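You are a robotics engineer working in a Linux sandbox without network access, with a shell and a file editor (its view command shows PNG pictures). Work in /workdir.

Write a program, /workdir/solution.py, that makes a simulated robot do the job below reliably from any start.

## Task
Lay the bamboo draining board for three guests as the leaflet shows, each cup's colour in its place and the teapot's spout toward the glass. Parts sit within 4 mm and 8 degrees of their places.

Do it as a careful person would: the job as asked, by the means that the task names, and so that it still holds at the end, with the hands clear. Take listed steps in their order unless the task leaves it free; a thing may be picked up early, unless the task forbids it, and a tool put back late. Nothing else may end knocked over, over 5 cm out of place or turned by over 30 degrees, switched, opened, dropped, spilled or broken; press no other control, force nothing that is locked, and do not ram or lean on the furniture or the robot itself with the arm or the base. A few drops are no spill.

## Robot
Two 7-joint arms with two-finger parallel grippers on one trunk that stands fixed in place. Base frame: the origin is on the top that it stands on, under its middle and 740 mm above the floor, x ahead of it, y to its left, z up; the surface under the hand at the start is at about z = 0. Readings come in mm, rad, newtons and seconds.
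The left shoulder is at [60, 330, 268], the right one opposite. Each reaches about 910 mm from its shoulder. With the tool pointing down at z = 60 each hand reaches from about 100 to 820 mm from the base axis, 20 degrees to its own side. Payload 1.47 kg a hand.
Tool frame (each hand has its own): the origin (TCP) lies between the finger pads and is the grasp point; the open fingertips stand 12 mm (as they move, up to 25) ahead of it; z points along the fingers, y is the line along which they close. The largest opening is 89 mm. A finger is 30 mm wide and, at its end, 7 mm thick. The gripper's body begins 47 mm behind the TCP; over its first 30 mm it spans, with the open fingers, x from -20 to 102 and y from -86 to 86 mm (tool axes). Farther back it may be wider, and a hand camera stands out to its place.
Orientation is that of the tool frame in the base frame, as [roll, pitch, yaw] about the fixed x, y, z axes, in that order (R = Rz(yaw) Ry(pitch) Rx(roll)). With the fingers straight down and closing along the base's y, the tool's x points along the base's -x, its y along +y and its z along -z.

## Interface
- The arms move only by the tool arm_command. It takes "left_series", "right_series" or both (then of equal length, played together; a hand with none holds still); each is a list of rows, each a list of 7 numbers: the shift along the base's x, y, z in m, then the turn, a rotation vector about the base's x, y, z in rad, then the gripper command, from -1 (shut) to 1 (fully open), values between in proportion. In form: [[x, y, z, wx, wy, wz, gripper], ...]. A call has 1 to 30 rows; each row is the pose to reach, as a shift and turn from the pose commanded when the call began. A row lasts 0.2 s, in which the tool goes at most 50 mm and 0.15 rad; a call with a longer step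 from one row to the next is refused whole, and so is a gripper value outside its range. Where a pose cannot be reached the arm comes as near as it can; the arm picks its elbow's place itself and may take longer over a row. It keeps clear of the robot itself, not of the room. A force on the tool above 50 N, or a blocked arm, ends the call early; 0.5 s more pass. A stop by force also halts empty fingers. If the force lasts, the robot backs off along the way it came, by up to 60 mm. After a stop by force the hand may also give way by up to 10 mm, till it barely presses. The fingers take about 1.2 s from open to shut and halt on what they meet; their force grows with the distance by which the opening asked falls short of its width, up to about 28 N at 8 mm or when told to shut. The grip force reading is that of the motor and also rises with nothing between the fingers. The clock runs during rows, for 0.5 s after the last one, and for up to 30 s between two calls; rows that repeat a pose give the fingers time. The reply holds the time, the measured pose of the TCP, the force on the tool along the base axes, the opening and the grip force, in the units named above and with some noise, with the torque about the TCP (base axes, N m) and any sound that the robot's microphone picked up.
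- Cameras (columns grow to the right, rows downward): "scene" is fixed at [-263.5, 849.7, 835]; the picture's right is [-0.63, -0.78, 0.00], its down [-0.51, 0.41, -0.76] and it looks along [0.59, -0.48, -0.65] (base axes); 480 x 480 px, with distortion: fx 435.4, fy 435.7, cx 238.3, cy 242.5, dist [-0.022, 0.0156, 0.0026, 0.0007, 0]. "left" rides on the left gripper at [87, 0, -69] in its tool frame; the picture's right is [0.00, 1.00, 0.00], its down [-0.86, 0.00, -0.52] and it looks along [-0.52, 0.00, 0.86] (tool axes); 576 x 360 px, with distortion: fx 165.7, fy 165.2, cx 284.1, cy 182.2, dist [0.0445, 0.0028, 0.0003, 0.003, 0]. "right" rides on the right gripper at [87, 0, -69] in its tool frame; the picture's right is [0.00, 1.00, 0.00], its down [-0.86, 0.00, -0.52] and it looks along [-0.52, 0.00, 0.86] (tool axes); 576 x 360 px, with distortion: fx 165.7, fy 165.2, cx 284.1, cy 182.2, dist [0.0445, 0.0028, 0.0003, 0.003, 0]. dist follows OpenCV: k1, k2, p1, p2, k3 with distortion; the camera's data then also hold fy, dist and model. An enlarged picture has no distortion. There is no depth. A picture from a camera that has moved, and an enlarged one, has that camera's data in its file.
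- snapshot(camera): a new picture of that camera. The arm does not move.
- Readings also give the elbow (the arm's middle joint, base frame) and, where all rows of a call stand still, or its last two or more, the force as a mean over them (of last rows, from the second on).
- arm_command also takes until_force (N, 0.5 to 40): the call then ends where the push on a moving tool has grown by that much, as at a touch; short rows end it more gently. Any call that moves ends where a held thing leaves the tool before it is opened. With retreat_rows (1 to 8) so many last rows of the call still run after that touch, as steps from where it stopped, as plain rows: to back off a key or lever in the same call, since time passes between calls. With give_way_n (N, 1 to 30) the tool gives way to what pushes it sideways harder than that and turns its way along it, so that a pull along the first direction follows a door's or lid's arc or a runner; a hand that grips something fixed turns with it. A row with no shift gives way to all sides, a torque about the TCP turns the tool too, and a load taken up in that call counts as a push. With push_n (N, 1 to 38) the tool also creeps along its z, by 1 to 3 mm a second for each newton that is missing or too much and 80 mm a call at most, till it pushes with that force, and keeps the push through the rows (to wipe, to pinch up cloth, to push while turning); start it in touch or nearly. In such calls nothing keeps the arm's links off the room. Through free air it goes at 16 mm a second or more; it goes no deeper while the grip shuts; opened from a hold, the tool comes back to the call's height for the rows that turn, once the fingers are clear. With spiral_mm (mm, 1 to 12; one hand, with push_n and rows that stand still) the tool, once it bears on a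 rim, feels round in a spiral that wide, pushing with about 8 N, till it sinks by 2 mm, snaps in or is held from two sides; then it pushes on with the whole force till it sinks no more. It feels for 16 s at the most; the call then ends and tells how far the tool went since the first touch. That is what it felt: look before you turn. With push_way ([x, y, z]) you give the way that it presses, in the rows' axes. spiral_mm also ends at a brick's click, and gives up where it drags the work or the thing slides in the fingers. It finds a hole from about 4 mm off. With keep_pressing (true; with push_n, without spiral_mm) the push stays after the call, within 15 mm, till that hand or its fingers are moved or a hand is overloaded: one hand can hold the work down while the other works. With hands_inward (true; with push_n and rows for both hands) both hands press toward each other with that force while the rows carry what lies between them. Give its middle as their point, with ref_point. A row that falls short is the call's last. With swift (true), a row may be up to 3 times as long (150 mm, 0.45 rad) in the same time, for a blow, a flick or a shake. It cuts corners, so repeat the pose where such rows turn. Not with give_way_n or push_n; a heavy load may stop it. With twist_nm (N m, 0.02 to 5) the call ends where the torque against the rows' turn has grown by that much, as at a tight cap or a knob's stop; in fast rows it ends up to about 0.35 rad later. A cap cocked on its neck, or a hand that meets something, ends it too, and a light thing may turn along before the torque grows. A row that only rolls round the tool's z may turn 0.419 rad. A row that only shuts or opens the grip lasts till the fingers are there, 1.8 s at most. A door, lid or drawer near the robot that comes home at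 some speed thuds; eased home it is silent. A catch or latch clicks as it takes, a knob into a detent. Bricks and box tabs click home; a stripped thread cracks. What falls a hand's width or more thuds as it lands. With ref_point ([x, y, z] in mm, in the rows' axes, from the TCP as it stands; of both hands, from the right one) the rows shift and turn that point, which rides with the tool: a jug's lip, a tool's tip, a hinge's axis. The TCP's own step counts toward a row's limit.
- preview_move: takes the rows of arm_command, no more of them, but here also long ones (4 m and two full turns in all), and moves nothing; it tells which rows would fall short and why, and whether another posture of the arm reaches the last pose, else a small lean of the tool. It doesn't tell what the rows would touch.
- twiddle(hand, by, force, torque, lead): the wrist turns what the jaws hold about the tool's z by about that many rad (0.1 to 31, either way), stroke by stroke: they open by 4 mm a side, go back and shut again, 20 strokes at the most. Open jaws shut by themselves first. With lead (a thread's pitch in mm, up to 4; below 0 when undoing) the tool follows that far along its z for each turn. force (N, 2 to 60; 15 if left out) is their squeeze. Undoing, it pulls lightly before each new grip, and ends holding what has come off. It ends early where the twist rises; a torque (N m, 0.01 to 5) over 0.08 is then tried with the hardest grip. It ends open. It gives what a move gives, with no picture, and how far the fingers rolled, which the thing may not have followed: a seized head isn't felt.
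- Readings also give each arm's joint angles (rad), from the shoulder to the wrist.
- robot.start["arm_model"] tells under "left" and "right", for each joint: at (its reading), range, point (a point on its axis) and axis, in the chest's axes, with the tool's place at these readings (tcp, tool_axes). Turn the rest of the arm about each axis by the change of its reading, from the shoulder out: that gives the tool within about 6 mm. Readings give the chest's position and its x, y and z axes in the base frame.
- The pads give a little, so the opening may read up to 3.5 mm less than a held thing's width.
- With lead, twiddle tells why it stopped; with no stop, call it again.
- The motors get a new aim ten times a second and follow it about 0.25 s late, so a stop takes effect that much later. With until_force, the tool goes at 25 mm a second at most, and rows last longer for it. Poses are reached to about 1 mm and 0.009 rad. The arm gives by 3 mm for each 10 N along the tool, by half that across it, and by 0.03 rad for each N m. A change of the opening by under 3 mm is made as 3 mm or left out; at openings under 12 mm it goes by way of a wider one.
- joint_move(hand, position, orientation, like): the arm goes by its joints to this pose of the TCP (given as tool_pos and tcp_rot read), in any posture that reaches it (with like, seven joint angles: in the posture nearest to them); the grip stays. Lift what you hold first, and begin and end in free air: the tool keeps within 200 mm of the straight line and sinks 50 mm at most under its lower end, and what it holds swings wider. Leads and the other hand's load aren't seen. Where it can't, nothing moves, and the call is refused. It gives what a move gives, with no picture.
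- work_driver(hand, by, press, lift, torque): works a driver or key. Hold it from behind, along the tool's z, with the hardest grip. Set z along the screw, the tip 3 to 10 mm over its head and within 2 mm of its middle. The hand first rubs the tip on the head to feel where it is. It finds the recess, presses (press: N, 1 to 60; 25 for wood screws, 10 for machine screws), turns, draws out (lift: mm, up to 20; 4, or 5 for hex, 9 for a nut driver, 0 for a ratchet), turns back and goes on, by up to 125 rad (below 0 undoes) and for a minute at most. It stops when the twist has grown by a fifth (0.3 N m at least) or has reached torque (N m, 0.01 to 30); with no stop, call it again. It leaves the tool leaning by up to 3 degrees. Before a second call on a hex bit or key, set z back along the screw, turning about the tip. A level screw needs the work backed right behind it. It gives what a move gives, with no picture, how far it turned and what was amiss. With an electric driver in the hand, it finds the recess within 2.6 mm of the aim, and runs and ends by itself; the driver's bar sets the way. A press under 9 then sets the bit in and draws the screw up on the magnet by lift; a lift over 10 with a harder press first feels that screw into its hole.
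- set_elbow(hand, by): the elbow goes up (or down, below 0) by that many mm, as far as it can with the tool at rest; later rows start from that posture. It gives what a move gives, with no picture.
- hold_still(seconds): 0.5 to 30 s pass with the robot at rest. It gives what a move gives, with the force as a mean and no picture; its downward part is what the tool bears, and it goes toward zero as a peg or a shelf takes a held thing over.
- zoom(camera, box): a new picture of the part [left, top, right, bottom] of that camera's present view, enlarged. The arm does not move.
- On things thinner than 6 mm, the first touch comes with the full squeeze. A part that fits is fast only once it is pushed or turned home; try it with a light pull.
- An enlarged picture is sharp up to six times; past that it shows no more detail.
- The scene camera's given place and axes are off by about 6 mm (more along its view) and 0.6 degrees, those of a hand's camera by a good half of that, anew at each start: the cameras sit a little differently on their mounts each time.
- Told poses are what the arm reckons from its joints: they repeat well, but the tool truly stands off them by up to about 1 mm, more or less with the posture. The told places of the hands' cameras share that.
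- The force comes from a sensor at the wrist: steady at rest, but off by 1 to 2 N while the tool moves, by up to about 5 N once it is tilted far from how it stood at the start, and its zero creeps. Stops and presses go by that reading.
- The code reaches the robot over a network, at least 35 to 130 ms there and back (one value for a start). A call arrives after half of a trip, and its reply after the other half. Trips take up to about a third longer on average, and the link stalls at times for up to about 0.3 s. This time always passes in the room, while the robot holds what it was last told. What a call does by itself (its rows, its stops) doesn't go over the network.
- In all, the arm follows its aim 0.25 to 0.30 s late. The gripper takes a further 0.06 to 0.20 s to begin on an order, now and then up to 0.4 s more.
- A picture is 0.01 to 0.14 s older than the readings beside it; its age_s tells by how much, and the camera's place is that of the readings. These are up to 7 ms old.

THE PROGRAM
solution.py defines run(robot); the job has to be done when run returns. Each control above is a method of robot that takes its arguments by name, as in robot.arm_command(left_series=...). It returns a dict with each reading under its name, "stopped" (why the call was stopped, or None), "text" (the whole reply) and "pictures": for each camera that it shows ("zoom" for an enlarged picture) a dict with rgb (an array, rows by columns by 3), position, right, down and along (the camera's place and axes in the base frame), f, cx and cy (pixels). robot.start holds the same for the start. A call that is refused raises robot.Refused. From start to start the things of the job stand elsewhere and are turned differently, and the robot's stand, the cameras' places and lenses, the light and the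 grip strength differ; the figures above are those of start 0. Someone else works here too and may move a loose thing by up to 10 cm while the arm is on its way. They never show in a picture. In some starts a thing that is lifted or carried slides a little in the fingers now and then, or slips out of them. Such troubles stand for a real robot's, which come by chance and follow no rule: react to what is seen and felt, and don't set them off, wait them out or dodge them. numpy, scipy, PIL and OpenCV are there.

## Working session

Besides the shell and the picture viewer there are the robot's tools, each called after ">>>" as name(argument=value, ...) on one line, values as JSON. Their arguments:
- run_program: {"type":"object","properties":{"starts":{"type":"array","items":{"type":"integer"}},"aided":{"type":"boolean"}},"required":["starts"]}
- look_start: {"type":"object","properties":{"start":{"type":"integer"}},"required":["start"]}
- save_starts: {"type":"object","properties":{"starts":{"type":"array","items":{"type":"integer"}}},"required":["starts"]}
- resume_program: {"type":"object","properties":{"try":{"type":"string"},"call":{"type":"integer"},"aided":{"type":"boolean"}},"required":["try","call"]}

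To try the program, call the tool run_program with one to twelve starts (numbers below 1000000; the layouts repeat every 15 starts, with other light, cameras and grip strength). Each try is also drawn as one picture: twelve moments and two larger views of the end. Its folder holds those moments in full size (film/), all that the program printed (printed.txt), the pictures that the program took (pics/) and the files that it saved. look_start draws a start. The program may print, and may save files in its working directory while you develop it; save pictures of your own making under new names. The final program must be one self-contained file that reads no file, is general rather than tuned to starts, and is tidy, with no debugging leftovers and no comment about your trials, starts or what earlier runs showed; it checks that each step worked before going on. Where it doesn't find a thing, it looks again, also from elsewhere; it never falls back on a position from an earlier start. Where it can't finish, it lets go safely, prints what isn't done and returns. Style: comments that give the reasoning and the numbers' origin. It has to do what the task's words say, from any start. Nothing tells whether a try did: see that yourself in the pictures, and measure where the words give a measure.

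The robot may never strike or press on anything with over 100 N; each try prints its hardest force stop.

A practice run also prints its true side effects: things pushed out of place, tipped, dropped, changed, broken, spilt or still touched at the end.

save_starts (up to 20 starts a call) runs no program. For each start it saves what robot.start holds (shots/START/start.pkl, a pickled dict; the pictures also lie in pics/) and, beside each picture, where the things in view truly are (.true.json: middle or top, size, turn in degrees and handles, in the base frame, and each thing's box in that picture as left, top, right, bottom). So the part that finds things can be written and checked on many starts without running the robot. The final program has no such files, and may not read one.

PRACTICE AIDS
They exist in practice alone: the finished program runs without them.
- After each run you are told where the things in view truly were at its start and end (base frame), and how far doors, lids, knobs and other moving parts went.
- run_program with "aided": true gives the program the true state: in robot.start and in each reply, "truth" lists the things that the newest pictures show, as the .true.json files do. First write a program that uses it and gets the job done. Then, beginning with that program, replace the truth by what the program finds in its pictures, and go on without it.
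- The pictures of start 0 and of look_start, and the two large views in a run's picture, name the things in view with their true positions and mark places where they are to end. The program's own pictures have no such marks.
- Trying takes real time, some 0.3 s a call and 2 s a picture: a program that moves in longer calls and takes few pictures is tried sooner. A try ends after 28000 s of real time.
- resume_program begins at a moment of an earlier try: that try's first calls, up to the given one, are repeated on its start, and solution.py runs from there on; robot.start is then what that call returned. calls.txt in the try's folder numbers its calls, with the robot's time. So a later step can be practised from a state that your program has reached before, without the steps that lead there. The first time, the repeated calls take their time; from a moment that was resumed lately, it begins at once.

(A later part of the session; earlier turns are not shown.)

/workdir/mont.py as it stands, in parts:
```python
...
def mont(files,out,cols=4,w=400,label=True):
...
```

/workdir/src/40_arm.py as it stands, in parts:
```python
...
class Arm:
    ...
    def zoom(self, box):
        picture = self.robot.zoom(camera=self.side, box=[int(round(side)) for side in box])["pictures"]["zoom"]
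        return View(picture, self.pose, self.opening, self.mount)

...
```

>>> run_program(starts=[220,221,222,223,224,225,226,227])

```text
start 220: the program ran to its end; ended at 750 s after 716 calls; force stops 0; side effects: none; picture: runs/031_start220/film.png
truly, at the start (base frame, mm): bamboo draining board middle [320.0, 10.0, 18.0], turned -90.0 degrees; oblong coaster middle [167.0, 297.0, 9.0], turned 104.0 degrees; green aroma cup middle [105.0, -80.0, 25.0], turned -114.0 degrees; green tasting cup middle [168.0, -247.0, 16.0], turned -80.0 degrees; oblong coaster middle [345.0, 250.0, 9.0], turned 178.0 degrees; white aroma cup middle [377.0, -230.0, 25.0], turned 111.0 degrees; white tasting cup middle [434.0, -298.0, 16.0], turned -171.0 degrees; oblong coaster middle [500.0, 299.0, 9.0], turned 31.0 degrees; blue aroma cup middle [486.0, -217.0, 25.0], turned 154.0 degrees; blue tasting cup middle [251.0, -306.0, 16.0], turned -128.0 degrees; stone pot rest middle [339.0, 334.0, 9.0], turned -92.0 degrees; small clay teapot middle [519.0, 430.0, 25.0], turned -78.0 degrees; small clay lid middle [355.0, 445.0, 15.0], turned 59.0 degrees; glass sharing cup middle [224.0, -397.0, 33.0], turned -18.0 degrees; steel leaf sieve middle [373.0, -453.0, 13.0], turned 8.0 degrees; black leaf jar middle [355.0, -347.0, 37.0], turned 72.0 degrees
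truly, at the end (base frame, mm): bamboo draining board middle [320.0, 10.0, 18.0], turned -90.0 degrees; oblong coaster middle [254.0, -103.0, 38.0], turned -90.0 degrees; green aroma cup middle [255.0, 151.0, 66.0], turned -69.0 degrees; green tasting cup middle [255.0, 99.0, 57.0], turned -35.0 degrees; oblong coaster middle [254.0, 11.0, 38.0], turned 90.0 degrees; white aroma cup middle [254.0, 37.0, 66.0], turned 156.0 degrees; white tasting cup middle [255.0, -15.0, 57.0], turned -95.0 degrees; oblong coaster middle [255.0, 124.0, 38.0], turned -90.0 degrees; blue aroma cup middle [254.0, -76.0, 66.0], turned -162.0 degrees; blue tasting cup middle [255.0, -129.0, 57.0], turned -113.0 degrees; stone pot rest middle [368.0, 11.0, 38.0], turned 179.0 degrees; small clay teapot middle [367.0, 12.0, 67.0], turned -90.0 degrees; small clay lid middle [367.0, 11.0, 100.0], turned 0.0 degrees; glass sharing cup middle [368.0, -108.0, 62.0], turned 27.0 degrees; steel leaf sieve middle [368.0, -108.0, 92.0], turned 52.0 degrees; black leaf jar middle [368.0, 128.0, 66.0], turned 131.0 degrees
The board is laid.

start 221: the program ran to its end; ended at 706 s after 690 calls; force stops 0; side effects: none; picture: runs/031_start221/film.png
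truly, at the start (base frame, mm): bamboo draining board middle [306.0, 141.0, 18.0], turned -93.0 degrees; oblong coaster middle [211.0, 410.0, 9.0], turned -98.0 degrees; green aroma cup middle [117.0, 17.0, 25.0], turned -176.0 degrees; green tasting cup middle [494.0, 74.0, 16.0], turned 106.0 degrees; oblong coaster middle [347.0, 420.0, 9.0], turned 91.0 degrees; white aroma cup middle [142.0, -171.0, 25.0], turned -18.0 degrees; white tasting cup middle [542.0, -286.0, 16.0], turned 33.0 degrees; oblong coaster middle [512.0, 538.0, 9.0], turned 109.0 degrees; blue aroma cup middle [298.0, -145.0, 25.0], turned 179.0 degrees; blue tasting cup middle [621.0, -174.0, 16.0], turned 9.0 degrees; stone pot rest middle [384.0, 524.0, 9.0], turned 14.0 degrees; small clay teapot middle [421.0, 693.0, 25.0], turned 146.0 degrees; small clay lid middle [465.0, 357.0, 15.0], turned -90.0 degrees; glass sharing cup middle [394.0, -183.0, 33.0], turned 58.0 degrees; steel leaf sieve middle [375.0, -316.0, 13.0], turned -139.0 degrees; black leaf jar middle [510.0, -104.0, 37.0], turned 81.0 degrees
truly, at the end (base frame, mm): bamboo draining board middle [306.0, 141.0, 18.0], turned -93.0 degrees; oblong coaster middle [235.0, 31.0, 38.0], turned 87.0 degrees; green aroma cup middle [249.0, 282.0, 66.0], turned -180.0 degrees; green tasting cup middle [246.0, 231.0, 57.0], turned 147.0 degrees; oblong coaster middle [247.0, 256.0, 38.0], turned -93.0 degrees; white aroma cup middle [243.0, 171.0, 66.0], turned -6.0 degrees; white tasting cup middle [240.0, 118.0, 57.0], turned 105.0 degrees; oblong coaster middle [241.0, 144.0, 38.0], turned -93.0 degrees; blue aroma cup middle [237.0, 57.0, 66.0], turned 175.0 degrees; blue tasting cup middle [233.0, 5.0, 57.0], turned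 50.0 degrees; stone pot rest middle [355.0, 139.0, 38.0], turned -49.0 degrees; small clay teapot middle [355.0, 140.0, 67.0], turned -93.0 degrees; small clay lid middle [355.0, 138.0, 100.0], turned -122.0 degrees; glass sharing cup middle [348.0, 20.0, 62.0], turned 69.0 degrees; steel leaf sieve middle [349.0, 21.0, 92.0], turned -82.0 degrees; black leaf jar middle [360.0, 256.0, 66.0], turned 108.0 degrees
The board is laid.

start 222: the program ran to its end; ended at 1624 s after 1510 calls; force stops 0; side effects: none; picture: runs/031_start222/film.png
truly, at the start (base frame, mm): bamboo draining board middle [380.0, 271.0, 18.0], turned -95.0 degrees; oblong coaster middle [477.0, 529.0, 9.0], turned 90.0 degrees; green aroma cup middle [165.0, 235.0, 25.0], turned 27.0 degrees; green tasting cup middle [141.0, -36.0, 16.0], turned 102.0 degrees; oblong coaster middle [370.0, 587.0, 9.0], turned 89.0 degrees; white aroma cup middle [413.0, 1.0, 25.0], turned -26.0 degrees; white tasting cup middle [521.0, -51.0, 16.0], turned -107.0 degrees; oblong coaster middle [277.0, 757.0, 9.0], turned 15.0 degrees; blue aroma cup middle [228.0, -160.0, 25.0], turned 105.0 degrees; blue tasting cup middle [284.0, -66.0, 16.0], turned 73.0 degrees; stone pot rest middle [287.0, 631.0, 9.0], turned 54.0 degrees; small clay teapot middle [77.0, 540.0, 25.0], turned 63.0 degrees; small clay lid middle [600.0, 586.0, 15.0], turned 37.0 degrees; glass sharing cup middle [436.0, -97.0, 33.0], turned -167.0 degrees; steel leaf sieve middle [418.0, -235.0, 13.0], turned -119.0 degrees; black leaf jar middle [197.0, 69.0, 37.0], turned 164.0 degrees
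truly, at the end (base frame, mm): bamboo draining board middle [380.0, 271.0, 18.0], turned -95.0 degrees; oblong coaster middle [477.0, 529.0, 9.0], turned 90.0 degrees; green aroma cup middle [165.0, 235.0, 25.0], turned 27.0 degrees; green tasting cup middle [141.0, -36.0, 16.0], turned 102.0 degrees; oblong coaster middle [370.0, 587.0, 9.0], turned 89.0 degrees; white aroma cup middle [413.0, 1.0, 25.0], turned -26.0 degrees; white tasting cup middle [521.0, -51.0, 16.0], turned -107.0 degrees; oblong coaster middle [277.0, 757.0, 9.0], turned 15.0 degrees; blue aroma cup middle [228.0, -160.0, 25.0], turned 105.0 degrees; blue tasting cup middle [284.0, -66.0, 16.0], turned 73.0 degrees; stone pot rest middle [429.0, 267.0, 38.0], turned 15.0 degrees; small clay teapot middle [429.0, 267.0, 67.0], turned -94.0 degrees; small clay lid middle [333.0, 259.0, 45.0], turned -93.0 degrees; glass sharing cup middle [418.0, 149.0, 62.0], turned -142.0 degrees; steel leaf sieve middle [419.0, 149.0, 92.0], turned -84.0 degrees; black leaf jar middle [438.0, 385.0, 66.0], turned -126.0 degrees
the sieve has slipped
the lid has slipped
things have moved round the lid
no hand has room to move the lid
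no hand has room to move the lid
giving up on the lid
Not done: lid, green cups' coaster, white cups' coaster, blue cups' coaster, green aroma cup, white aroma cup, blue aroma cup, green tasting cup, white tasting cup, blue tasting cup

start 223: the program ran to its end; ended at 764 s after 747 calls; force stops 0; side effects: none; picture: runs/031_start223/film.png
truly, at the start (base frame, mm): bamboo draining board middle [294.0, 96.0, 18.0], turned -83.0 degrees; oblong coaster middle [186.0, 392.0, 9.0], turned -41.0 degrees; green aroma cup middle [495.0, -50.0, 25.0], turned 140.0 degrees; green tasting cup middle [300.0, -470.0, 16.0], turned 31.0 degrees; oblong coaster middle [483.0, 161.0, 9.0], turned -97.0 degrees; white aroma cup middle [318.0, -258.0, 25.0], turned 8.0 degrees; white tasting cup middle [443.0, -168.0, 16.0], turned -112.0 degrees; oblong coaster middle [522.0, 343.0, 9.0], turned 108.0 degrees; blue aroma cup middle [236.0, -200.0, 25.0], turned -38.0 degrees; blue tasting cup middle [603.0, -211.0, 16.0], turned 51.0 degrees; stone pot rest middle [333.0, 399.0, 9.0], turned -165.0 degrees; small clay teapot middle [364.0, 515.0, 25.0], turned -112.0 degrees; small clay lid middle [480.0, 522.0, 15.0], turned 19.0 degrees; glass sharing cup middle [274.0, -367.0, 33.0], turned -139.0 degrees; steel leaf sieve middle [511.0, -342.0, 13.0], turned 142.0 degrees; leaflet middle [640.0, 59.0, 133.0], turned -89.0 degrees
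truly, at the end (base frame, mm): bamboo draining board middle [294.0, 96.0, 18.0], turned -83.0 degrees; oblong coaster middle [242.0, -25.0, 38.0], turned -83.0 degrees; green aroma cup middle [212.0, 224.0, 66.0], turned 161.0 degrees; green tasting cup middle [217.0, 173.0, 57.0], turned 143.0 degrees; oblong coaster middle [214.0, 199.0, 38.0], turned 97.0 degrees; white aroma cup middle [226.0, 115.0, 66.0], turned 60.0 degrees; white tasting cup middle [232.0, 63.0, 57.0], turned -143.0 degrees; oblong coaster middle [229.0, 88.0, 38.0], turned -83.0 degrees; blue aroma cup middle [239.0, 2.0, 66.0], turned -29.0 degrees; blue tasting cup middle [245.0, -50.0, 57.0], turned -152.0 degrees; stone pot rest middle [342.0, 102.0, 38.0], turned 127.0 degrees; small clay teapot middle [342.0, 103.0, 67.0], turned -83.0 degrees; small clay lid middle [342.0, 102.0, 100.0], turned -49.0 degrees; glass sharing cup middle [355.0, -16.0, 62.0], turned -73.0 degrees; steel leaf sieve middle [356.0, -16.0, 92.0], turned -167.0 degrees; black leaf jar middle [327.0, 219.0, 66.0], turned -172.0 degrees
the white cups' coaster is not where it was
The board is laid.

start 224: the program ran to its end; ended at 682 s after 700 calls; force stops 0; side effects: none; picture: runs/031_start224/film.png
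truly, at the start (base frame, mm): bamboo draining board middle [320.0, 160.0, 18.0], turned -90.0 degrees; oblong coaster middle [103.0, 132.0, 9.0], turned -121.0 degrees; green aroma cup middle [401.0, -217.0, 25.0], turned -175.0 degrees; green tasting cup middle [576.0, -292.0, 16.0], turned 120.0 degrees; white aroma cup middle [489.0, 72.0, 25.0], turned -9.0 degrees; white tasting cup middle [520.0, -112.0, 16.0], turned 90.0 degrees; oblong coaster middle [412.0, 599.0, 9.0], turned 75.0 degrees; blue aroma cup middle [361.0, -88.0, 25.0], turned -83.0 degrees; blue tasting cup middle [487.0, -322.0, 16.0], turned -78.0 degrees; stone pot rest middle [403.0, 412.0, 9.0], turned 48.0 degrees; small clay lid middle [517.0, 453.0, 15.0], turned 3.0 degrees; glass sharing cup middle [176.0, -285.0, 33.0], turned 103.0 degrees; black leaf jar middle [439.0, -101.0, 37.0], turned -108.0 degrees; leaflet middle [644.0, 160.0, 133.0], turned -90.0 degrees
truly, at the end (base frame, mm): bamboo draining board middle [320.0, 160.0, 18.0], turned -90.0 degrees; oblong coaster middle [254.0, 274.0, 38.0], turned -90.0 degrees; green aroma cup middle [254.0, 300.0, 66.0], turned 151.0 degrees; green tasting cup middle [253.0, 248.0, 57.0], turned -135.0 degrees; oblong coaster middle [254.0, 47.0, 38.0], turned 90.0 degrees; white aroma cup middle [255.0, 186.0, 66.0], turned 21.0 degrees; white tasting cup middle [254.0, 134.0, 57.0], turned 150.0 degrees; oblong coaster middle [255.0, 160.0, 38.0], turned -90.0 degrees; blue aroma cup middle [254.0, 72.0, 66.0], turned -68.0 degrees; blue tasting cup middle [254.0, 21.0, 57.0], turned -2.0 degrees; stone pot rest middle [368.0, 159.0, 38.0], turned 3.0 degrees; small clay teapot middle [369.0, 160.0, 67.0], turned -91.0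 degrees; small clay lid middle [369.0, 158.0, 100.0], turned -42.0 degrees; glass sharing cup middle [368.0, 42.0, 62.0], turned 132.0 degrees; steel leaf sieve middle [368.0, 41.0, 92.0], turned 82.0 degrees; black leaf jar middle [367.0, 278.0, 66.0], turned -77.0 degrees
The board is laid.

start 225: the program ran to its end; ended at 1660 s after 1557 calls; force stops 0; side effects: none; picture: runs/031_start225/film.png
truly, at the start (base frame, mm): bamboo draining board middle [291.0, 266.0, 18.0], turned -81.0 degrees; oblong coaster middle [264.0, 531.0, 9.0], turned 92.0 degrees; green aroma cup middle [479.0, 147.0, 25.0], turned 91.0 degrees; green tasting cup middle [451.0, 22.0, 16.0], turned -96.0 degrees; oblong coaster middle [349.0, 535.0, 9.0], turned -91.0 degrees; white aroma cup middle [308.0, -218.0, 25.0], turned 62.0 degrees; white tasting cup middle [526.0, -183.0, 16.0], turned 118.0 degrees; oblong coaster middle [456.0, 538.0, 9.0], turned -142.0 degrees; blue aroma cup middle [373.0, -5.0, 25.0], turned -133.0 degrees; blue tasting cup middle [554.0, -80.0, 16.0], turned -118.0 degrees; stone pot rest middle [326.0, 665.0, 9.0], turned 91.0 degrees; small clay teapot middle [429.0, 771.0, 25.0], turned -140.0 degrees; small clay lid middle [559.0, 573.0, 15.0], turned -71.0 degrees; glass sharing cup middle [398.0, -118.0, 33.0], turned 122.0 degrees; steel leaf sieve middle [129.0, -67.0, 13.0], turned -58.0 degrees; black leaf jar middle [535.0, 39.0, 37.0], turned -3.0 degrees
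truly, at the end (base frame, mm): bamboo draining board middle [291.0, 266.0, 18.0], turned -81.0 degrees; oblong coaster middle [243.0, 143.0, 38.0], turned -81.0 degrees; green aroma cup middle [205.0, 392.0, 66.0], turned -166.0 degrees; green tasting cup middle [213.0, 341.0, 57.0], turned -102.0 degrees; oblong coaster middle [226.0, 256.0, 38.0], turned 99.0 degrees; white aroma cup middle [222.0, 282.0, 66.0], turned 90.0 degrees; white tasting cup middle [229.0, 231.0, 57.0], turned 37.0 degrees; oblong coaster middle [209.0, 368.0, 38.0], turned -81.0 degrees; blue aroma cup middle [239.0, 169.0, 66.0], turned -109.0 degrees; blue tasting cup middle [247.0, 118.0, 57.0], turned -60.0 degrees; stone pot rest middle [338.0, 274.0, 38.0], turned 40.0 degrees; small clay teapot middle [338.0, 275.0, 67.0], turned -81.0 degrees; small clay lid middle [340.0, 274.0, 100.0], turned -167.0 degrees; glass sharing cup middle [357.0, 157.0, 62.0], turned 146.0 degrees; steel leaf sieve middle [357.0, 156.0, 92.0], turned -20.0 degrees; black leaf jar middle [320.0, 390.0, 66.0], turned 121.0 degrees
the leaf jar has slipped
the green cups' coaster has slipped
the green cups' coaster has slipped
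the green cups' coaster is not where it was
The board is laid.

start 226: the program ran to its end; ended at 769 s after 774 calls; force stops 0; side effects: none; picture: runs/031_start226/film.png
truly, at the start (base frame, mm): bamboo draining board middle [320.0, 60.0, 18.0], turned -90.0 degrees; oblong coaster middle [117.0, 9.0, 9.0], turned 73.0 degrees; green aroma cup middle [471.0, -262.0, 25.0], turned 25.0 degrees; green tasting cup middle [466.0, -190.0, 16.0], turned 1.0 degrees; oblong coaster middle [460.0, 295.0, 9.0], turned -174.0 degrees; white tasting cup middle [359.0, -417.0, 16.0], turned -54.0 degrees; oblong coaster middle [153.0, 167.0, 9.0], turned -94.0 degrees; blue aroma cup middle [535.0, -233.0, 25.0], turned -10.0 degrees; blue tasting cup middle [382.0, -257.0, 16.0], turned 94.0 degrees; stone pot rest middle [629.0, 405.0, 9.0], turned -143.0 degrees; small clay teapot middle [480.0, 579.0, 25.0], turned 22.0 degrees; small clay lid middle [519.0, 403.0, 15.0], turned -159.0 degrees; glass sharing cup middle [253.0, -264.0, 33.0], turned -45.0 degrees; steel leaf sieve middle [555.0, -331.0, 13.0], turned -170.0 degrees; black leaf jar middle [480.0, -100.0, 37.0], turned 171.0 degrees; leaflet middle [636.0, 112.0, 133.0], turned -92.0 degrees
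truly, at the end (base frame, mm): bamboo draining board middle [320.0, 60.0, 18.0], turned -90.0 degrees; oblong coaster middle [253.0, -55.0, 38.0], turned 90.0 degrees; green aroma cup middle [255.0, 199.0, 66.0], turned 55.0 degrees; green tasting cup middle [254.0, 147.0, 57.0], turned 60.0 degrees; oblong coaster middle [255.0, 173.0, 38.0], turned 90.0 degrees; white aroma cup middle [254.0, 85.0, 66.0], turned 53.0 degrees; white tasting cup middle [254.0, 34.0, 57.0], turned 35.0 degrees; oblong coaster middle [254.0, 60.0, 38.0], turned -90.0 degrees; blue aroma cup middle [252.0, -29.0, 66.0], turned 35.0 degrees; blue tasting cup middle [252.0, -82.0, 57.0], turned 86.0 degrees; stone pot rest middle [369.0, 59.0, 38.0], turned 127.0 degrees; small clay teapot middle [369.0, 60.0, 67.0], turned -90.0 degrees; small clay lid middle [369.0, 58.0, 100.0], turned 141.0 degrees; glass sharing cup middle [368.0, -58.0, 62.0], turned -90.0 degrees; steel leaf sieve middle [368.0, -58.0, 92.0], turned -125.0 degrees; black leaf jar middle [368.0, 178.0, 66.0], turned 172.0 degrees
The board is laid.

start 227: the program ran to its end; ended at 642 s after 679 calls; force stops 0; side effects: none; picture: runs/031_start227/film.png
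truly, at the start (base frame, mm): bamboo draining board middle [320.0, -240.0, 18.0], turned -90.0 degrees; oblong coaster middle [99.0, -95.0, 9.0], turned -33.0 degrees; green aroma cup middle [126.0, -575.0, 25.0], turned 70.0 degrees; green tasting cup middle [292.0, -540.0, 16.0], turned 109.0 degrees; oblong coaster middle [478.0, -110.0, 9.0], turned 102.0 degrees; white aroma cup middle [479.0, -336.0, 25.0], turned 3.0 degrees; white tasting cup middle [159.0, -497.0, 16.0], turned -11.0 degrees; oblong coaster middle [361.0, 44.0, 9.0], turned 5.0 degrees; blue aroma cup middle [308.0, -473.0, 25.0], turned 104.0 degrees; blue tasting cup middle [558.0, -599.0, 16.0], turned -178.0 degrees; stone pot rest middle [121.0, 114.0, 9.0], turned 151.0 degrees; small clay teapot middle [427.0, 159.0, 25.0], turned 132.0 degrees; small clay lid middle [479.0, -9.0, 15.0], turned -156.0 degrees; glass sharing cup middle [205.0, -671.0, 33.0], turned 107.0 degrees; steel leaf sieve middle [366.0, -722.0, 13.0], turned 163.0 degrees; black leaf jar middle [441.0, -486.0, 37.0], turned 12.0 degrees
truly, at the end (base frame, mm): bamboo draining board middle [320.0, -240.0, 18.0], turned -90.0 degrees; oblong coaster middle [254.0, -240.0, 38.0], turned -90.0 degrees; green aroma cup middle [254.0, -100.0, 66.0], turned -175.0 degrees; green tasting cup middle [254.0, -153.0, 57.0], turned -137.0 degrees; oblong coaster middle [254.0, -354.0, 38.0], turned -90.0 degrees; white aroma cup middle [254.0, -214.0, 66.0], turned 48.0 degrees; white tasting cup middle [254.0, -266.0, 57.0], turned 109.0 degrees; oblong coaster middle [253.0, -127.0, 38.0], turned -90.0 degrees; blue aroma cup middle [255.0, -328.0, 66.0], turned 164.0 degrees; blue tasting cup middle [254.0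, -380.0, 57.0], turned 152.0 degrees; stone pot rest middle [368.0, -240.0, 38.0], turned 91.0 degrees; small clay teapot middle [368.0, -240.0, 67.0], turned -90.0 degrees; small clay lid middle [369.0, -240.0, 100.0], turned -174.0 degrees; glass sharing cup middle [368.0, -358.0, 62.0], turned 167.0 degrees; steel leaf sieve middle [368.0, -358.0, 92.0], turned -153.0 degrees; black leaf jar middle [368.0, -122.0, 66.0], turned 57.0 degrees
The board is laid.
```

View /workdir/runs/031_start222/film.png

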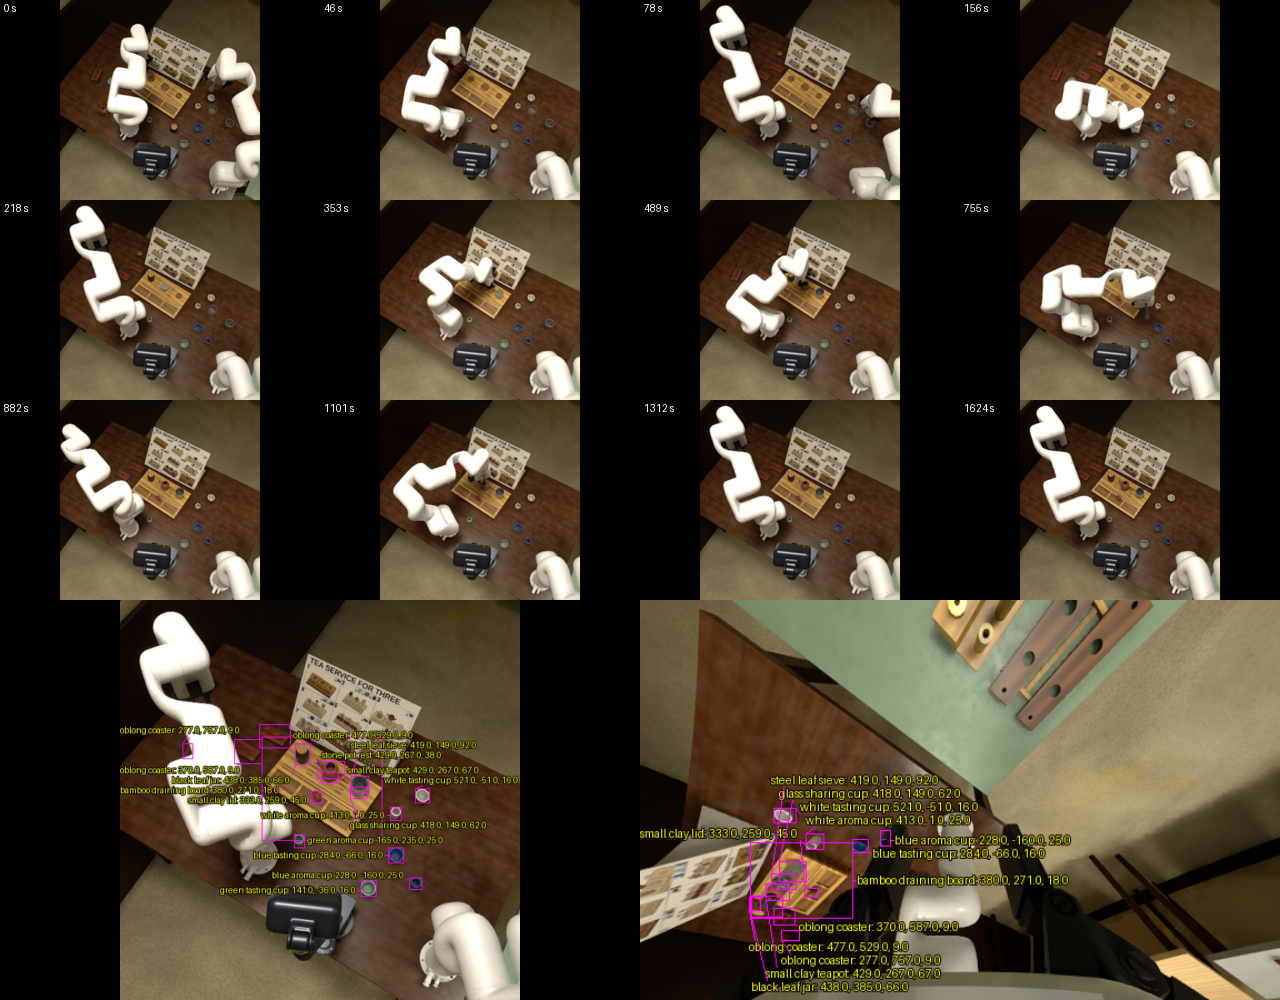

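```bash
cd /workdir; cp solution.py bak/final_031.py; ls runs/031_start222 runs/031_start222/film; ls runs/031_start222/pics | wc -l; grep -vn zoom runs/031_start222/calls.txt | wc -l; sed -n 1,5p runs/031_start222/calls.txt; du -sh runs; df -h . | tail -1
```

```text
runs/031_start222:
calls.txt
film
film.png
pics
printed.txt
solution.py

runs/031_start222/film:
00_0s.png
01_46s.png
02_78s.png
03_156s.png
04_218s.png
05_353s.png
06_489s.png
07_755s.png
08_882s.png
09_1101s.png
10_1312s.png
11_1624s.png
1994
516
1 1.0 s arm_command
2 1.9 s arm_command
3 5.5 s joint_move
4 5.7 s zoom
5 5.8 s zoom
18G	runs
/dev/vda        252G   19G   63G  23% /
```

```bash
cd /workdir; awk '{printf "%s:%s:%s ", $1,int($2),substr($4,1,1)}' runs/031_start222/calls.txt | tr ' ' '\n' | awk -F: '$3!=p{printf "%s:%s:%s ",$1,$2,$3} {p=$3}' | tr ' ' '\n' | awk -F: '$2>640 && $2<1120' | tr '\n' ' '; ls runs/031_start222/pics | sed -n '1,6p;1200,1204p'; cat mont.py
```

```text
493:641:a 494:641:z 500:644:j 501:645:a 502:645:z 508:648:j 509:648:a 510:649:z 516:651:j 517:652:a 518:652:z 524:655:j 525:656:a 526:656:z 532:659:j 533:660:a 534:660:z 540:677:j 541:679:a 542:679:z 548:682:j 549:683:a 550:683:z 556:685:j 557:686:a 558:686:z 564:689:j 565:690:a 566:690:z 572:693:j 573:694:a 574:694:z 580:697:j 581:698:a 582:698:z 588:717:j 589:718:a 590:718:z 596:721:j 597:722:a 598:722:z 604:725:j 605:726:a 606:726:z 612:729:j 613:729:a 614:730:z 620:732:j 621:733:a 622:733:z 628:736:j 629:737:a 630:737:z 636:751:j 637:752:a 638:752:z 644:755:j 645:755:a 646:756:z 652:758:j 653:759:a 654:759:z 660:762:j 661:763:a 662:763:z 668:766:j 669:767:a 670:767:z 676:769:j 677:770:a 678:770:z 684:786:j 686:790:a 687:790:z 693:793:j 694:794:a 695:794:z 701:797:j 702:798:a 703:798:z 709:801:j 710:802:a 711:802:z 717:805:j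 718:805:a 719:806:z 725:808:j 726:809:a 727:809:z 733:818:j 735:822:a 736:825:j 738:828:a 739:828:z 745:831:j 746:832:a 747:832:z 753:835:j 754:835:a 755:836:z 761:838:j 762:839:a 763:839:z 769:842:j 770:843:a 771:843:z 777:846:j 778:847:a 779:847:z 785:858:j 787:861:a 788:864:j 790:867:a 791:867:z 797:870:j 798:871:a 799:871:z 805:874:j 806:875:a 807:875:z 813:878:j 814:878:a 815:878:z 821:881:j 822:882:a 823:882:z 829:885:j 830:886:a 831:886:z 837:896:j 839:899:a 840:903:j 841:904:a 842:904:z 848:907:j 849:907:a 850:908:z 856:910:j 857:911:a 858:911:z 864:914:j 865:915:a 866:915:z 872:918:j 873:919:a 874:919:z 880:922:j 881:923:a 882:923:z 888:941:j 889:942:a 890:944:j 892:947:a 893:948:z 899:950:j 900:951:a 901:951:z 907:954:j 908:955:a 909:955:z 915:958:j 916:959:a 917:959:z 923:962:j 924:963:a 925:963:z 931:966:j 932:966:a 933:967:z 939:992:j 940:993:a 941:993:z 947:996:j 948:996:a 949:997:z 955:999:j 956:1000:a 957:1000:z 963:1003:j 964:1004:a 965:1004:z 971:1007:j 972:1008:a 973:1008:z 979:1011:j 980:1012:a 981:1012:z 987:1040:j 988:1042:a 989:1042:z 995:1045:j 996:1046:a 997:1046:z 1003:1049:j 1004:1049:a 1005:1050:z 1011:1052:j 1012:1053:a 1013:1053:z 1019:1056:j 1020:1057:a 1021:1057:z 1027:1060:j 1028:1061:a 1029:1061:z 1035:1076:j 1036:1077:a 1038:1081:j 1041:1086:a 1042:1086:p 1043:1087:z 1045:1091:j 1048:1097:a 1049:1099:j 1051:1102:a 1052:1102:z 1055:1105:j 1056:1106:a 1057:1106:z 1060:1109:j 1061:1110:a 1062:1110:z 000_left.json
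000_left.png
000_right.json
000_right.png
000_scene.json
000_scene.png
421_zoom.png
422_zoom.json
422_zoom.png
423_zoom.json
423_zoom.png
import sys
from PIL import Image, ImageDraw
def mont(files,out,cols=4,w=400,label=True):
    ims=[]
    for f in files:
        im=Image.open(f).convert('RGB') if isinstance(f,str) else Image.fromarray(f)
        im=im.resize((w,int(im.height*w/im.width)),Image.LANCZOS)
        if label and isinstance(f,str): ImageDraw.Draw(im).text((3,3),f[-32:],fill=(255,255,0))
        ims.append(im)
    h=max(i.height for i in ims); rows=(len(ims)+cols-1)//cols
    W=Image.new('RGB',(cols*w,rows*h))
    for k,i in enumerate(ims): W.paste(i,((k%cols)*w,(k//cols)*h))
    W.save(out)
if __name__=='__main__':
    mont(sys.argv[4:],sys.argv[1],int(sys.argv[2]),int(sys.argv[3]))
```

```bash
cd /workdir; awk '{printf "%s:%s:%s ", $1,int($2),substr($4,1,1)}' runs/031_start222/calls.txt | tr ' ' '\n' | awk -F: '$3!=p{printf "%s:%s:%s ",$1,$2,$3} {p=$3}' | tr ' ' '\n' | awk -F: '$2>430 && $2<645' | tr '\n' ' '; echo; grep -c zoom runs/031_start222/calls.txt; ls runs/031_start222/pics | grep png | tail -3; awk '$4=="zoom"{n++; if($1==1043||$1==1044||$1==1052) print $1,n}' runs/031_start222/calls.txt
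```

```text
338:433:a 339:435:j 342:440:a 343:443:j 345:446:a 346:446:z 352:449:j 353:450:a 354:450:z 360:452:j 361:453:a 362:453:z 368:456:j 369:457:a 370:457:z 376:460:j 377:461:a 378:461:z 384:464:j 385:465:a 386:465:z 392:488:j 393:489:a 394:489:z 397:492:j 398:493:a 399:493:z 402:497:j 403:498:a 404:498:z 407:529:a 408:531:j 412:538:a 413:538:p 414:538:z 416:541:a 417:542:z 418:543:a 419:543:z 420:545:a 421:545:z 422:547:a 423:547:z 424:550:a 425:551:j 428:557:a 429:561:j 430:562:a 431:562:z 437:565:j 438:565:a 439:566:z 445:568:j 446:569:a 447:569:z 453:572:j 454:573:a 455:573:z 461:576:j 462:577:a 463:577:z 469:580:j 470:580:a 471:581:z 477:598:j 478:599:a 479:599:z 482:603:j 483:604:a 484:604:z 487:607:j 488:608:a 489:608:z 492:640:j 493:641:a 494:641:z 500:644:j 
994
997_zoom.png
998_zoom.png
999_zoom.png
1043 660
1044 661
1052 662
```

```bash
cd /workdir; P=runs/031_start222/pics; python3 - <<'EOF'
import json,glob,re
calls=[l.split() for l in open('/workdir/runs/031_start222/calls.txt')]
z=[c for c in calls if c[3]=='zoom']
for k,c in enumerate(z):
    if int(c[0]) in (414,417,419,421,423,479,484,489,1043,1044): print(c,k)
print(sorted(glob.glob('/workdir/runs/031_start222/pics/*png'))[3:8])
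EOF
```

```text
['414', '538.8', 's', 'zoom'] 212
['417', '542.0', 's', 'zoom'] 214
['419', '543.8', 's', 'zoom'] 215
['421', '545.8', 's', 'zoom'] 216
['423', '547.9', 's', 'zoom'] 217
['479', '599.9', 's', 'zoom'] 254
['484', '604.2', 's', 'zoom'] 257
['489', '608.5', 's', 'zoom'] 260
['1043', '1087.0', 's', 'zoom'] 659
['1044', '1087.2', 's', 'zoom'] 660
['/workdir/runs/031_start222/pics/005_zoom.png', '/workdir/runs/031_start222/pics/006_zoom.png', '/workdir/runs/031_start222/pics/007_zoom.png', '/workdir/runs/031_start222/pics/008_zoom.png', '/workdir/runs/031_start222/pics/010_zoom.png']
```

```bash
cd /workdir; python3 - <<'EOF'
import json,glob,re,sys
sys.path.insert(0,'.')
from mont import mont
calls=[l.split() for l in open('/workdir/runs/031_start222/calls.txt')]
z=[c for c in calls if c[3]=='zoom']
fs=sorted(glob.glob('runs/031_start222/pics/*zoom.png'),key=lambda f:int(re.findall(r'(\d+)_zoom',f)[0]))
print(len(fs),len(z))
mont([fs[k] for k in (216,217,255,258,261,660)],'/tmp/m.png',3,480)
EOF
```

```text
994 994
```

View /tmp/m.png

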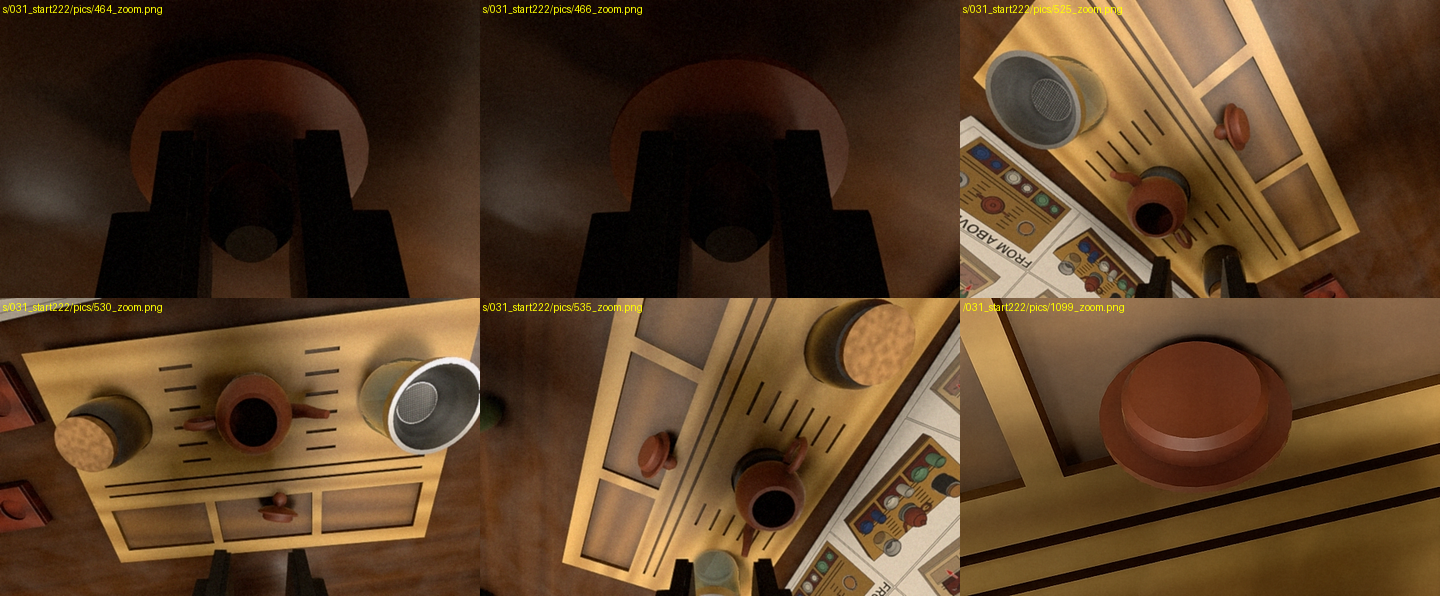

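```bash
cd /workdir; ls dev shots; cat dev/x14.py; cat dev/x10.py; cat dev/u5.py; cat dev/pk.py
```

```text
dev:
b1.py
cam.py
ed.py
f1.py
f2.py
f3.py
fin.py
fitdev.py
h1.py
h10.py
h11.py
h12.py
h13.py
h2.py
h3.py
h4.py
h5.py
h6.py
h7.py
h8.py
h9.py
hooks.py
j1.py
j2.py
j3.py
j4.py
j5.py
j6.py
kin.py
l1.py
m1.py
m2.py
m3.py
m4.py
m5.py
m6.py
p1.py
p2.py
p3.py
p5.py
p6.py
pk.py
s1.py
s2.py
s3.py
s4.py
s5.py
s6.py
s7.py
st.py
u1.py
u2.py
u3.py
u4.py
u5.py
u6.py
unused.py
v1.py
v9.py
x1.py
x10.py
x11.py
x12.py
x13.py
x14.py
x2.py
x3.py
x4.py
x5.py
x6.py
x7.py
x8.py
x9.py
x_base.py

shots:
0
1
10
11
12
13
14
2
3
4
5
6
7
8
9

# dev only: turn bowls and the lid over in quarter turns, then let the program right them
import dataclasses as _dc
_rng = np.random.default_rng(int(_tm.time() * 1000) % 2**31)
_SIDE = {TASTING_CUP: TASTING_CUP_SIDE, SIEVE: SIEVE_SIDE, LID: LID_SIDE}
def _over(job, thing):
    kind = thing.kind; side = _SIDE[kind]
    tilt = 0.0 if not thing.has_fallen else {TASTING_CUP: 1.0, SIEVE: 0.84}[kind]
    this, that = fallen(kind, side, -tilt), fallen(kind, side, -tilt - (1.5 if kind is LID else 1.4))
    fake = _dc.replace(this, righted=that, stands=this.stands @ inverse(that.stands), slant=(0, 23, -np.pi / 4), period=2 * np.pi * (tilt > 0))
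    thing.shape = fake; thing.put(upright(*thing.pose[:2, 3], 0, yaw_of(thing.pose) + np.pi))
    for _ in range(3):
        plan = job.planner.plan_upright(thing)
        if plan.arm is None: thing.shape = kind; raise NoRoom('no plan')
        job.move(thing, plan)
        if thing.shape is not fake: break
    _report(thing, 'tipped')
def _report(thing, what):
    T = [t for t in _S['truth'] if thing.name in t['name']]; L = LYING[thing.kind]
    found = None if thing.pose is None else 'up' if not thing.has_fallen else L.index(thing.shape) if thing.shape in L else '?'
    log('LANDED', what, thing.name, T and (T[0]['centre'], T[0].get('tilt')), 'found', found); print(what, thing.name, 'tilt', T and T[0].get('tilt'), 'found', found)
def _right(job, thing):
    for _ in range(6):
        if thing.offset is not None and not thing.has_fallen: return
        try: job.advance(thing)
        except Trouble as t: log('TROUBLE', t); print(t)
        if thing.offset is not None and not isinstance(thing.carrier, Arm): _report(thing, ' then')
def _work(self):
    self.find_board(); self.survey(); self.look_everywhere()
    P = {p.name: p for p in self.scene.parts}
    for name in (_rng.choice(list(TINTS)) + ' tasting cup', 'sieve', 'lid'):
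        thing = P[name]
        for _ in range(3):
            if thing.offset is None or thing.shape is LYING[thing.kind][-1]: break
            try: _over(self, thing)
            except Trouble as t:
                log('TROUBLE over', t); print(name, t)
                if thing.shape not in (thing.kind, *LYING[thing.kind]): self.look_again_for(thing)
        _right(self, thing)
Job.work = _work

# dev only: let parts go in mid-carry, over the board or near its edge
_rng = np.random.default_rng(int(_tm.time() * 1000) % 2**31)
_victims = list(_rng.choice([s[0] for s in STEPS[1:]], 4, replace=False))
_carry = Job.carry
def _drop_carry(self, thing, spot, sink):
    if thing.name in _victims and spot is None:
        _victims.remove(thing.name); arm = thing.carrier
        _, tool = self.planner.best_place(arm, thing, thing.goal, inverse(thing.offset))
        st = self.planner.way(arm, raised(tool, sink + HOVER), DETOURS)
        board = np.array(self.scene.board.blocks()); opts = []
        for k, (a, b) in enumerate(zip(st, st[1:])):
            for u in np.linspace(0, 1, 40):
                s = a + u * (b - a); p = (arm.tool_at(s) @ thing.offset)[:3, 3]
                if gap(np.array([(p[0], p[1], 0)]), board) < 25: opts.append((k, s))
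        k, s = opts[_rng.integers(len(opts))]
        self.follow(arm, list(st[:k + 1]) + [s])
        asked = arm.asked; log('DROP', thing.name, 'from', (inverse(self.scene.board.pose) @ thing.pose)[:3, 3])
        arm.grip(thing.shape.width + 12); arm.slide(raised(arm.aim, 15)); arm.grip(asked)
        v = arm.look_wide(1); key = thing.name.split()[-1]
        T = [t for t in _S['truth'] if key in t['name']]
        if T:
            t = min(T, key=lambda t: np.hypot(*(np.array(t['centre'][:2]) - thing.pose[:2, 3])))
            log('LANDED', t['name'], apply(inverse(self.scene.board.pose), t['centre']), 'tilt', t.get('tilt')); print('dropped', t['name'], 'tilt', t.get('tilt'), 'z', t['centre'][2])
        raise Trouble(f"the {thing.name} has slipped")
    return _carry(self, thing, spot, sink)
Job.carry = _drop_carry
import sys; sys.path.insert(0,'/workdir/dev')
from f1 import *
for k,L in LYING.items():
    for s in L: print(round(k.height),'w',s.width,'tips',round(s.tips,1),'grain',round(s.grain,1),'h',round(s.height,1),'slant',np.round(s.slant,1),'plan',len(s.plan),round(s.plan[0,2],1),'edges',len(s.edges),len(k.edges))
for a in sys.argv[1:]:
    run,ns=a.split(':'); ns=[int(n) for n in ns.split(',')]
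    for d in records(run,lambda d:d['n'] in ns and d['kind']=='find'):
        VERBOSE[0]=True
        things,dt=replay(d)
        for p in things:
            L=LYING.get(p.kind,[])
            print(run,d['n'],len(d['views']),f'{dt:.0f}s',p.name,None if p.pose is None else ('up' if p.shape is p.kind else L.index(p.shape),p.pose[:3,3].round(1),'tilt',round(np.degrees(tilt_of(p.pose))),'yaw',round(np.degrees(yaw_of(p.pose))),'sup',np.round(support(p.shape,p.pose,d['views']),2)),
              'truth',[(t['centre'],t.get('tilt')) for t in d['truth'] if p.name in t['name']])
import pickle, numpy as np, cv2, sys
sys.path.insert(0,'/workdir')
import glob
_ns={}
exec(''.join(open(f).read() for f in sorted(glob.glob('/workdir/src/*.py'))),globals())
def mkview(d):
    pic=dict(rgb=d['rgb'],position=d['told'][:3,3],right=d['told'][:3,0],down=d['told'][:3,1],along=d['told'][:3,2],f=d['f'],cx=d['centre'][0],cy=d['centre'][1])
    v=View(pic,d['tool'],88.9,inverse(d['told'])@d['camera'])
    v.free=np.unpackbits(d['free'])[:v.free.size].reshape(v.free.shape)
    return v
def loadpk(p):
    d=pickle.load(open(p,'rb')); d['views']=[mkview(x) for x in d['views']]; return d
def draw(v,outs,scale=2,mask=True):
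    im=cv2.resize(v.rgb,None,fx=scale,fy=scale,interpolation=cv2.INTER_CUBIC).copy()
    if mask:
        m=cv2.resize(v.free,None,fx=scale,fy=scale,interpolation=cv2.INTER_NEAREST)
        e=cv2.morphologyEx(m,cv2.MORPH_GRADIENT,np.ones((2,2),np.uint8))>0; im[e]=(255,0,255)
    for o in outs:
        px,d=v.project(o[:,:3])
        for p in px[d>5]:
            cv2.circle(im,tuple(np.round(((p+.5)*scale-.5)*16).astype(int)),16,(0,255,0),-1,cv2.LINE_AA,4)
    return im
def sheet(ims,cols,out):
    h=max(i.shape[0] for i in ims); w=max(i.shape[1] for i in ims)
    rows=(len(ims)+cols-1)//cols; S=np.zeros((rows*h,cols*w,3),np.uint8)
    for k,i in enumerate(ims): S[k//cols*h:k//cols*h+i.shape[0],k%cols*w:k%cols*w+i.shape[1]]=i
    cv2.imwrite(out,S[...,::-1])
def log(*a):
    if VERBOSE[0]: print(*[np.round(x, 2).tolist() if isinstance(x, np.ndarray) else (round(float(x), 2) if isinstance(x, (float, np.floating)) else x) for x in a])
VERBOSE=[True]
def dump(*a,**k): return 0
def true_error(*a): return ''
def records(run,want=lambda d:True):
    f=open(glob.glob(f'/workdir/runs/{run}*/dump.pkl')[0],'rb')
    while True:
        try: d=pickle.load(f)
        except EOFError: return
        if want(d):
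            for x in d['views']: x['rgb']=cv2.imdecode(x['jpg'],1)
            d['views']=[mkview(x) for x in d['views']]; yield d
def shape_of(name):
    return {'board':BOARD,'leaflet':LEAFLET,**{s[0]:s[1] for s in STEPS}}[name]
def gam(im,g=.6): return (255*(im/255)**g).astype(np.uint8)
```

>>> save_starts(starts=[222])

```text
shots/222: start.pkl, pics/000_scene.true.json, pics/000_right.true.json, pics/000_left.true.json
```

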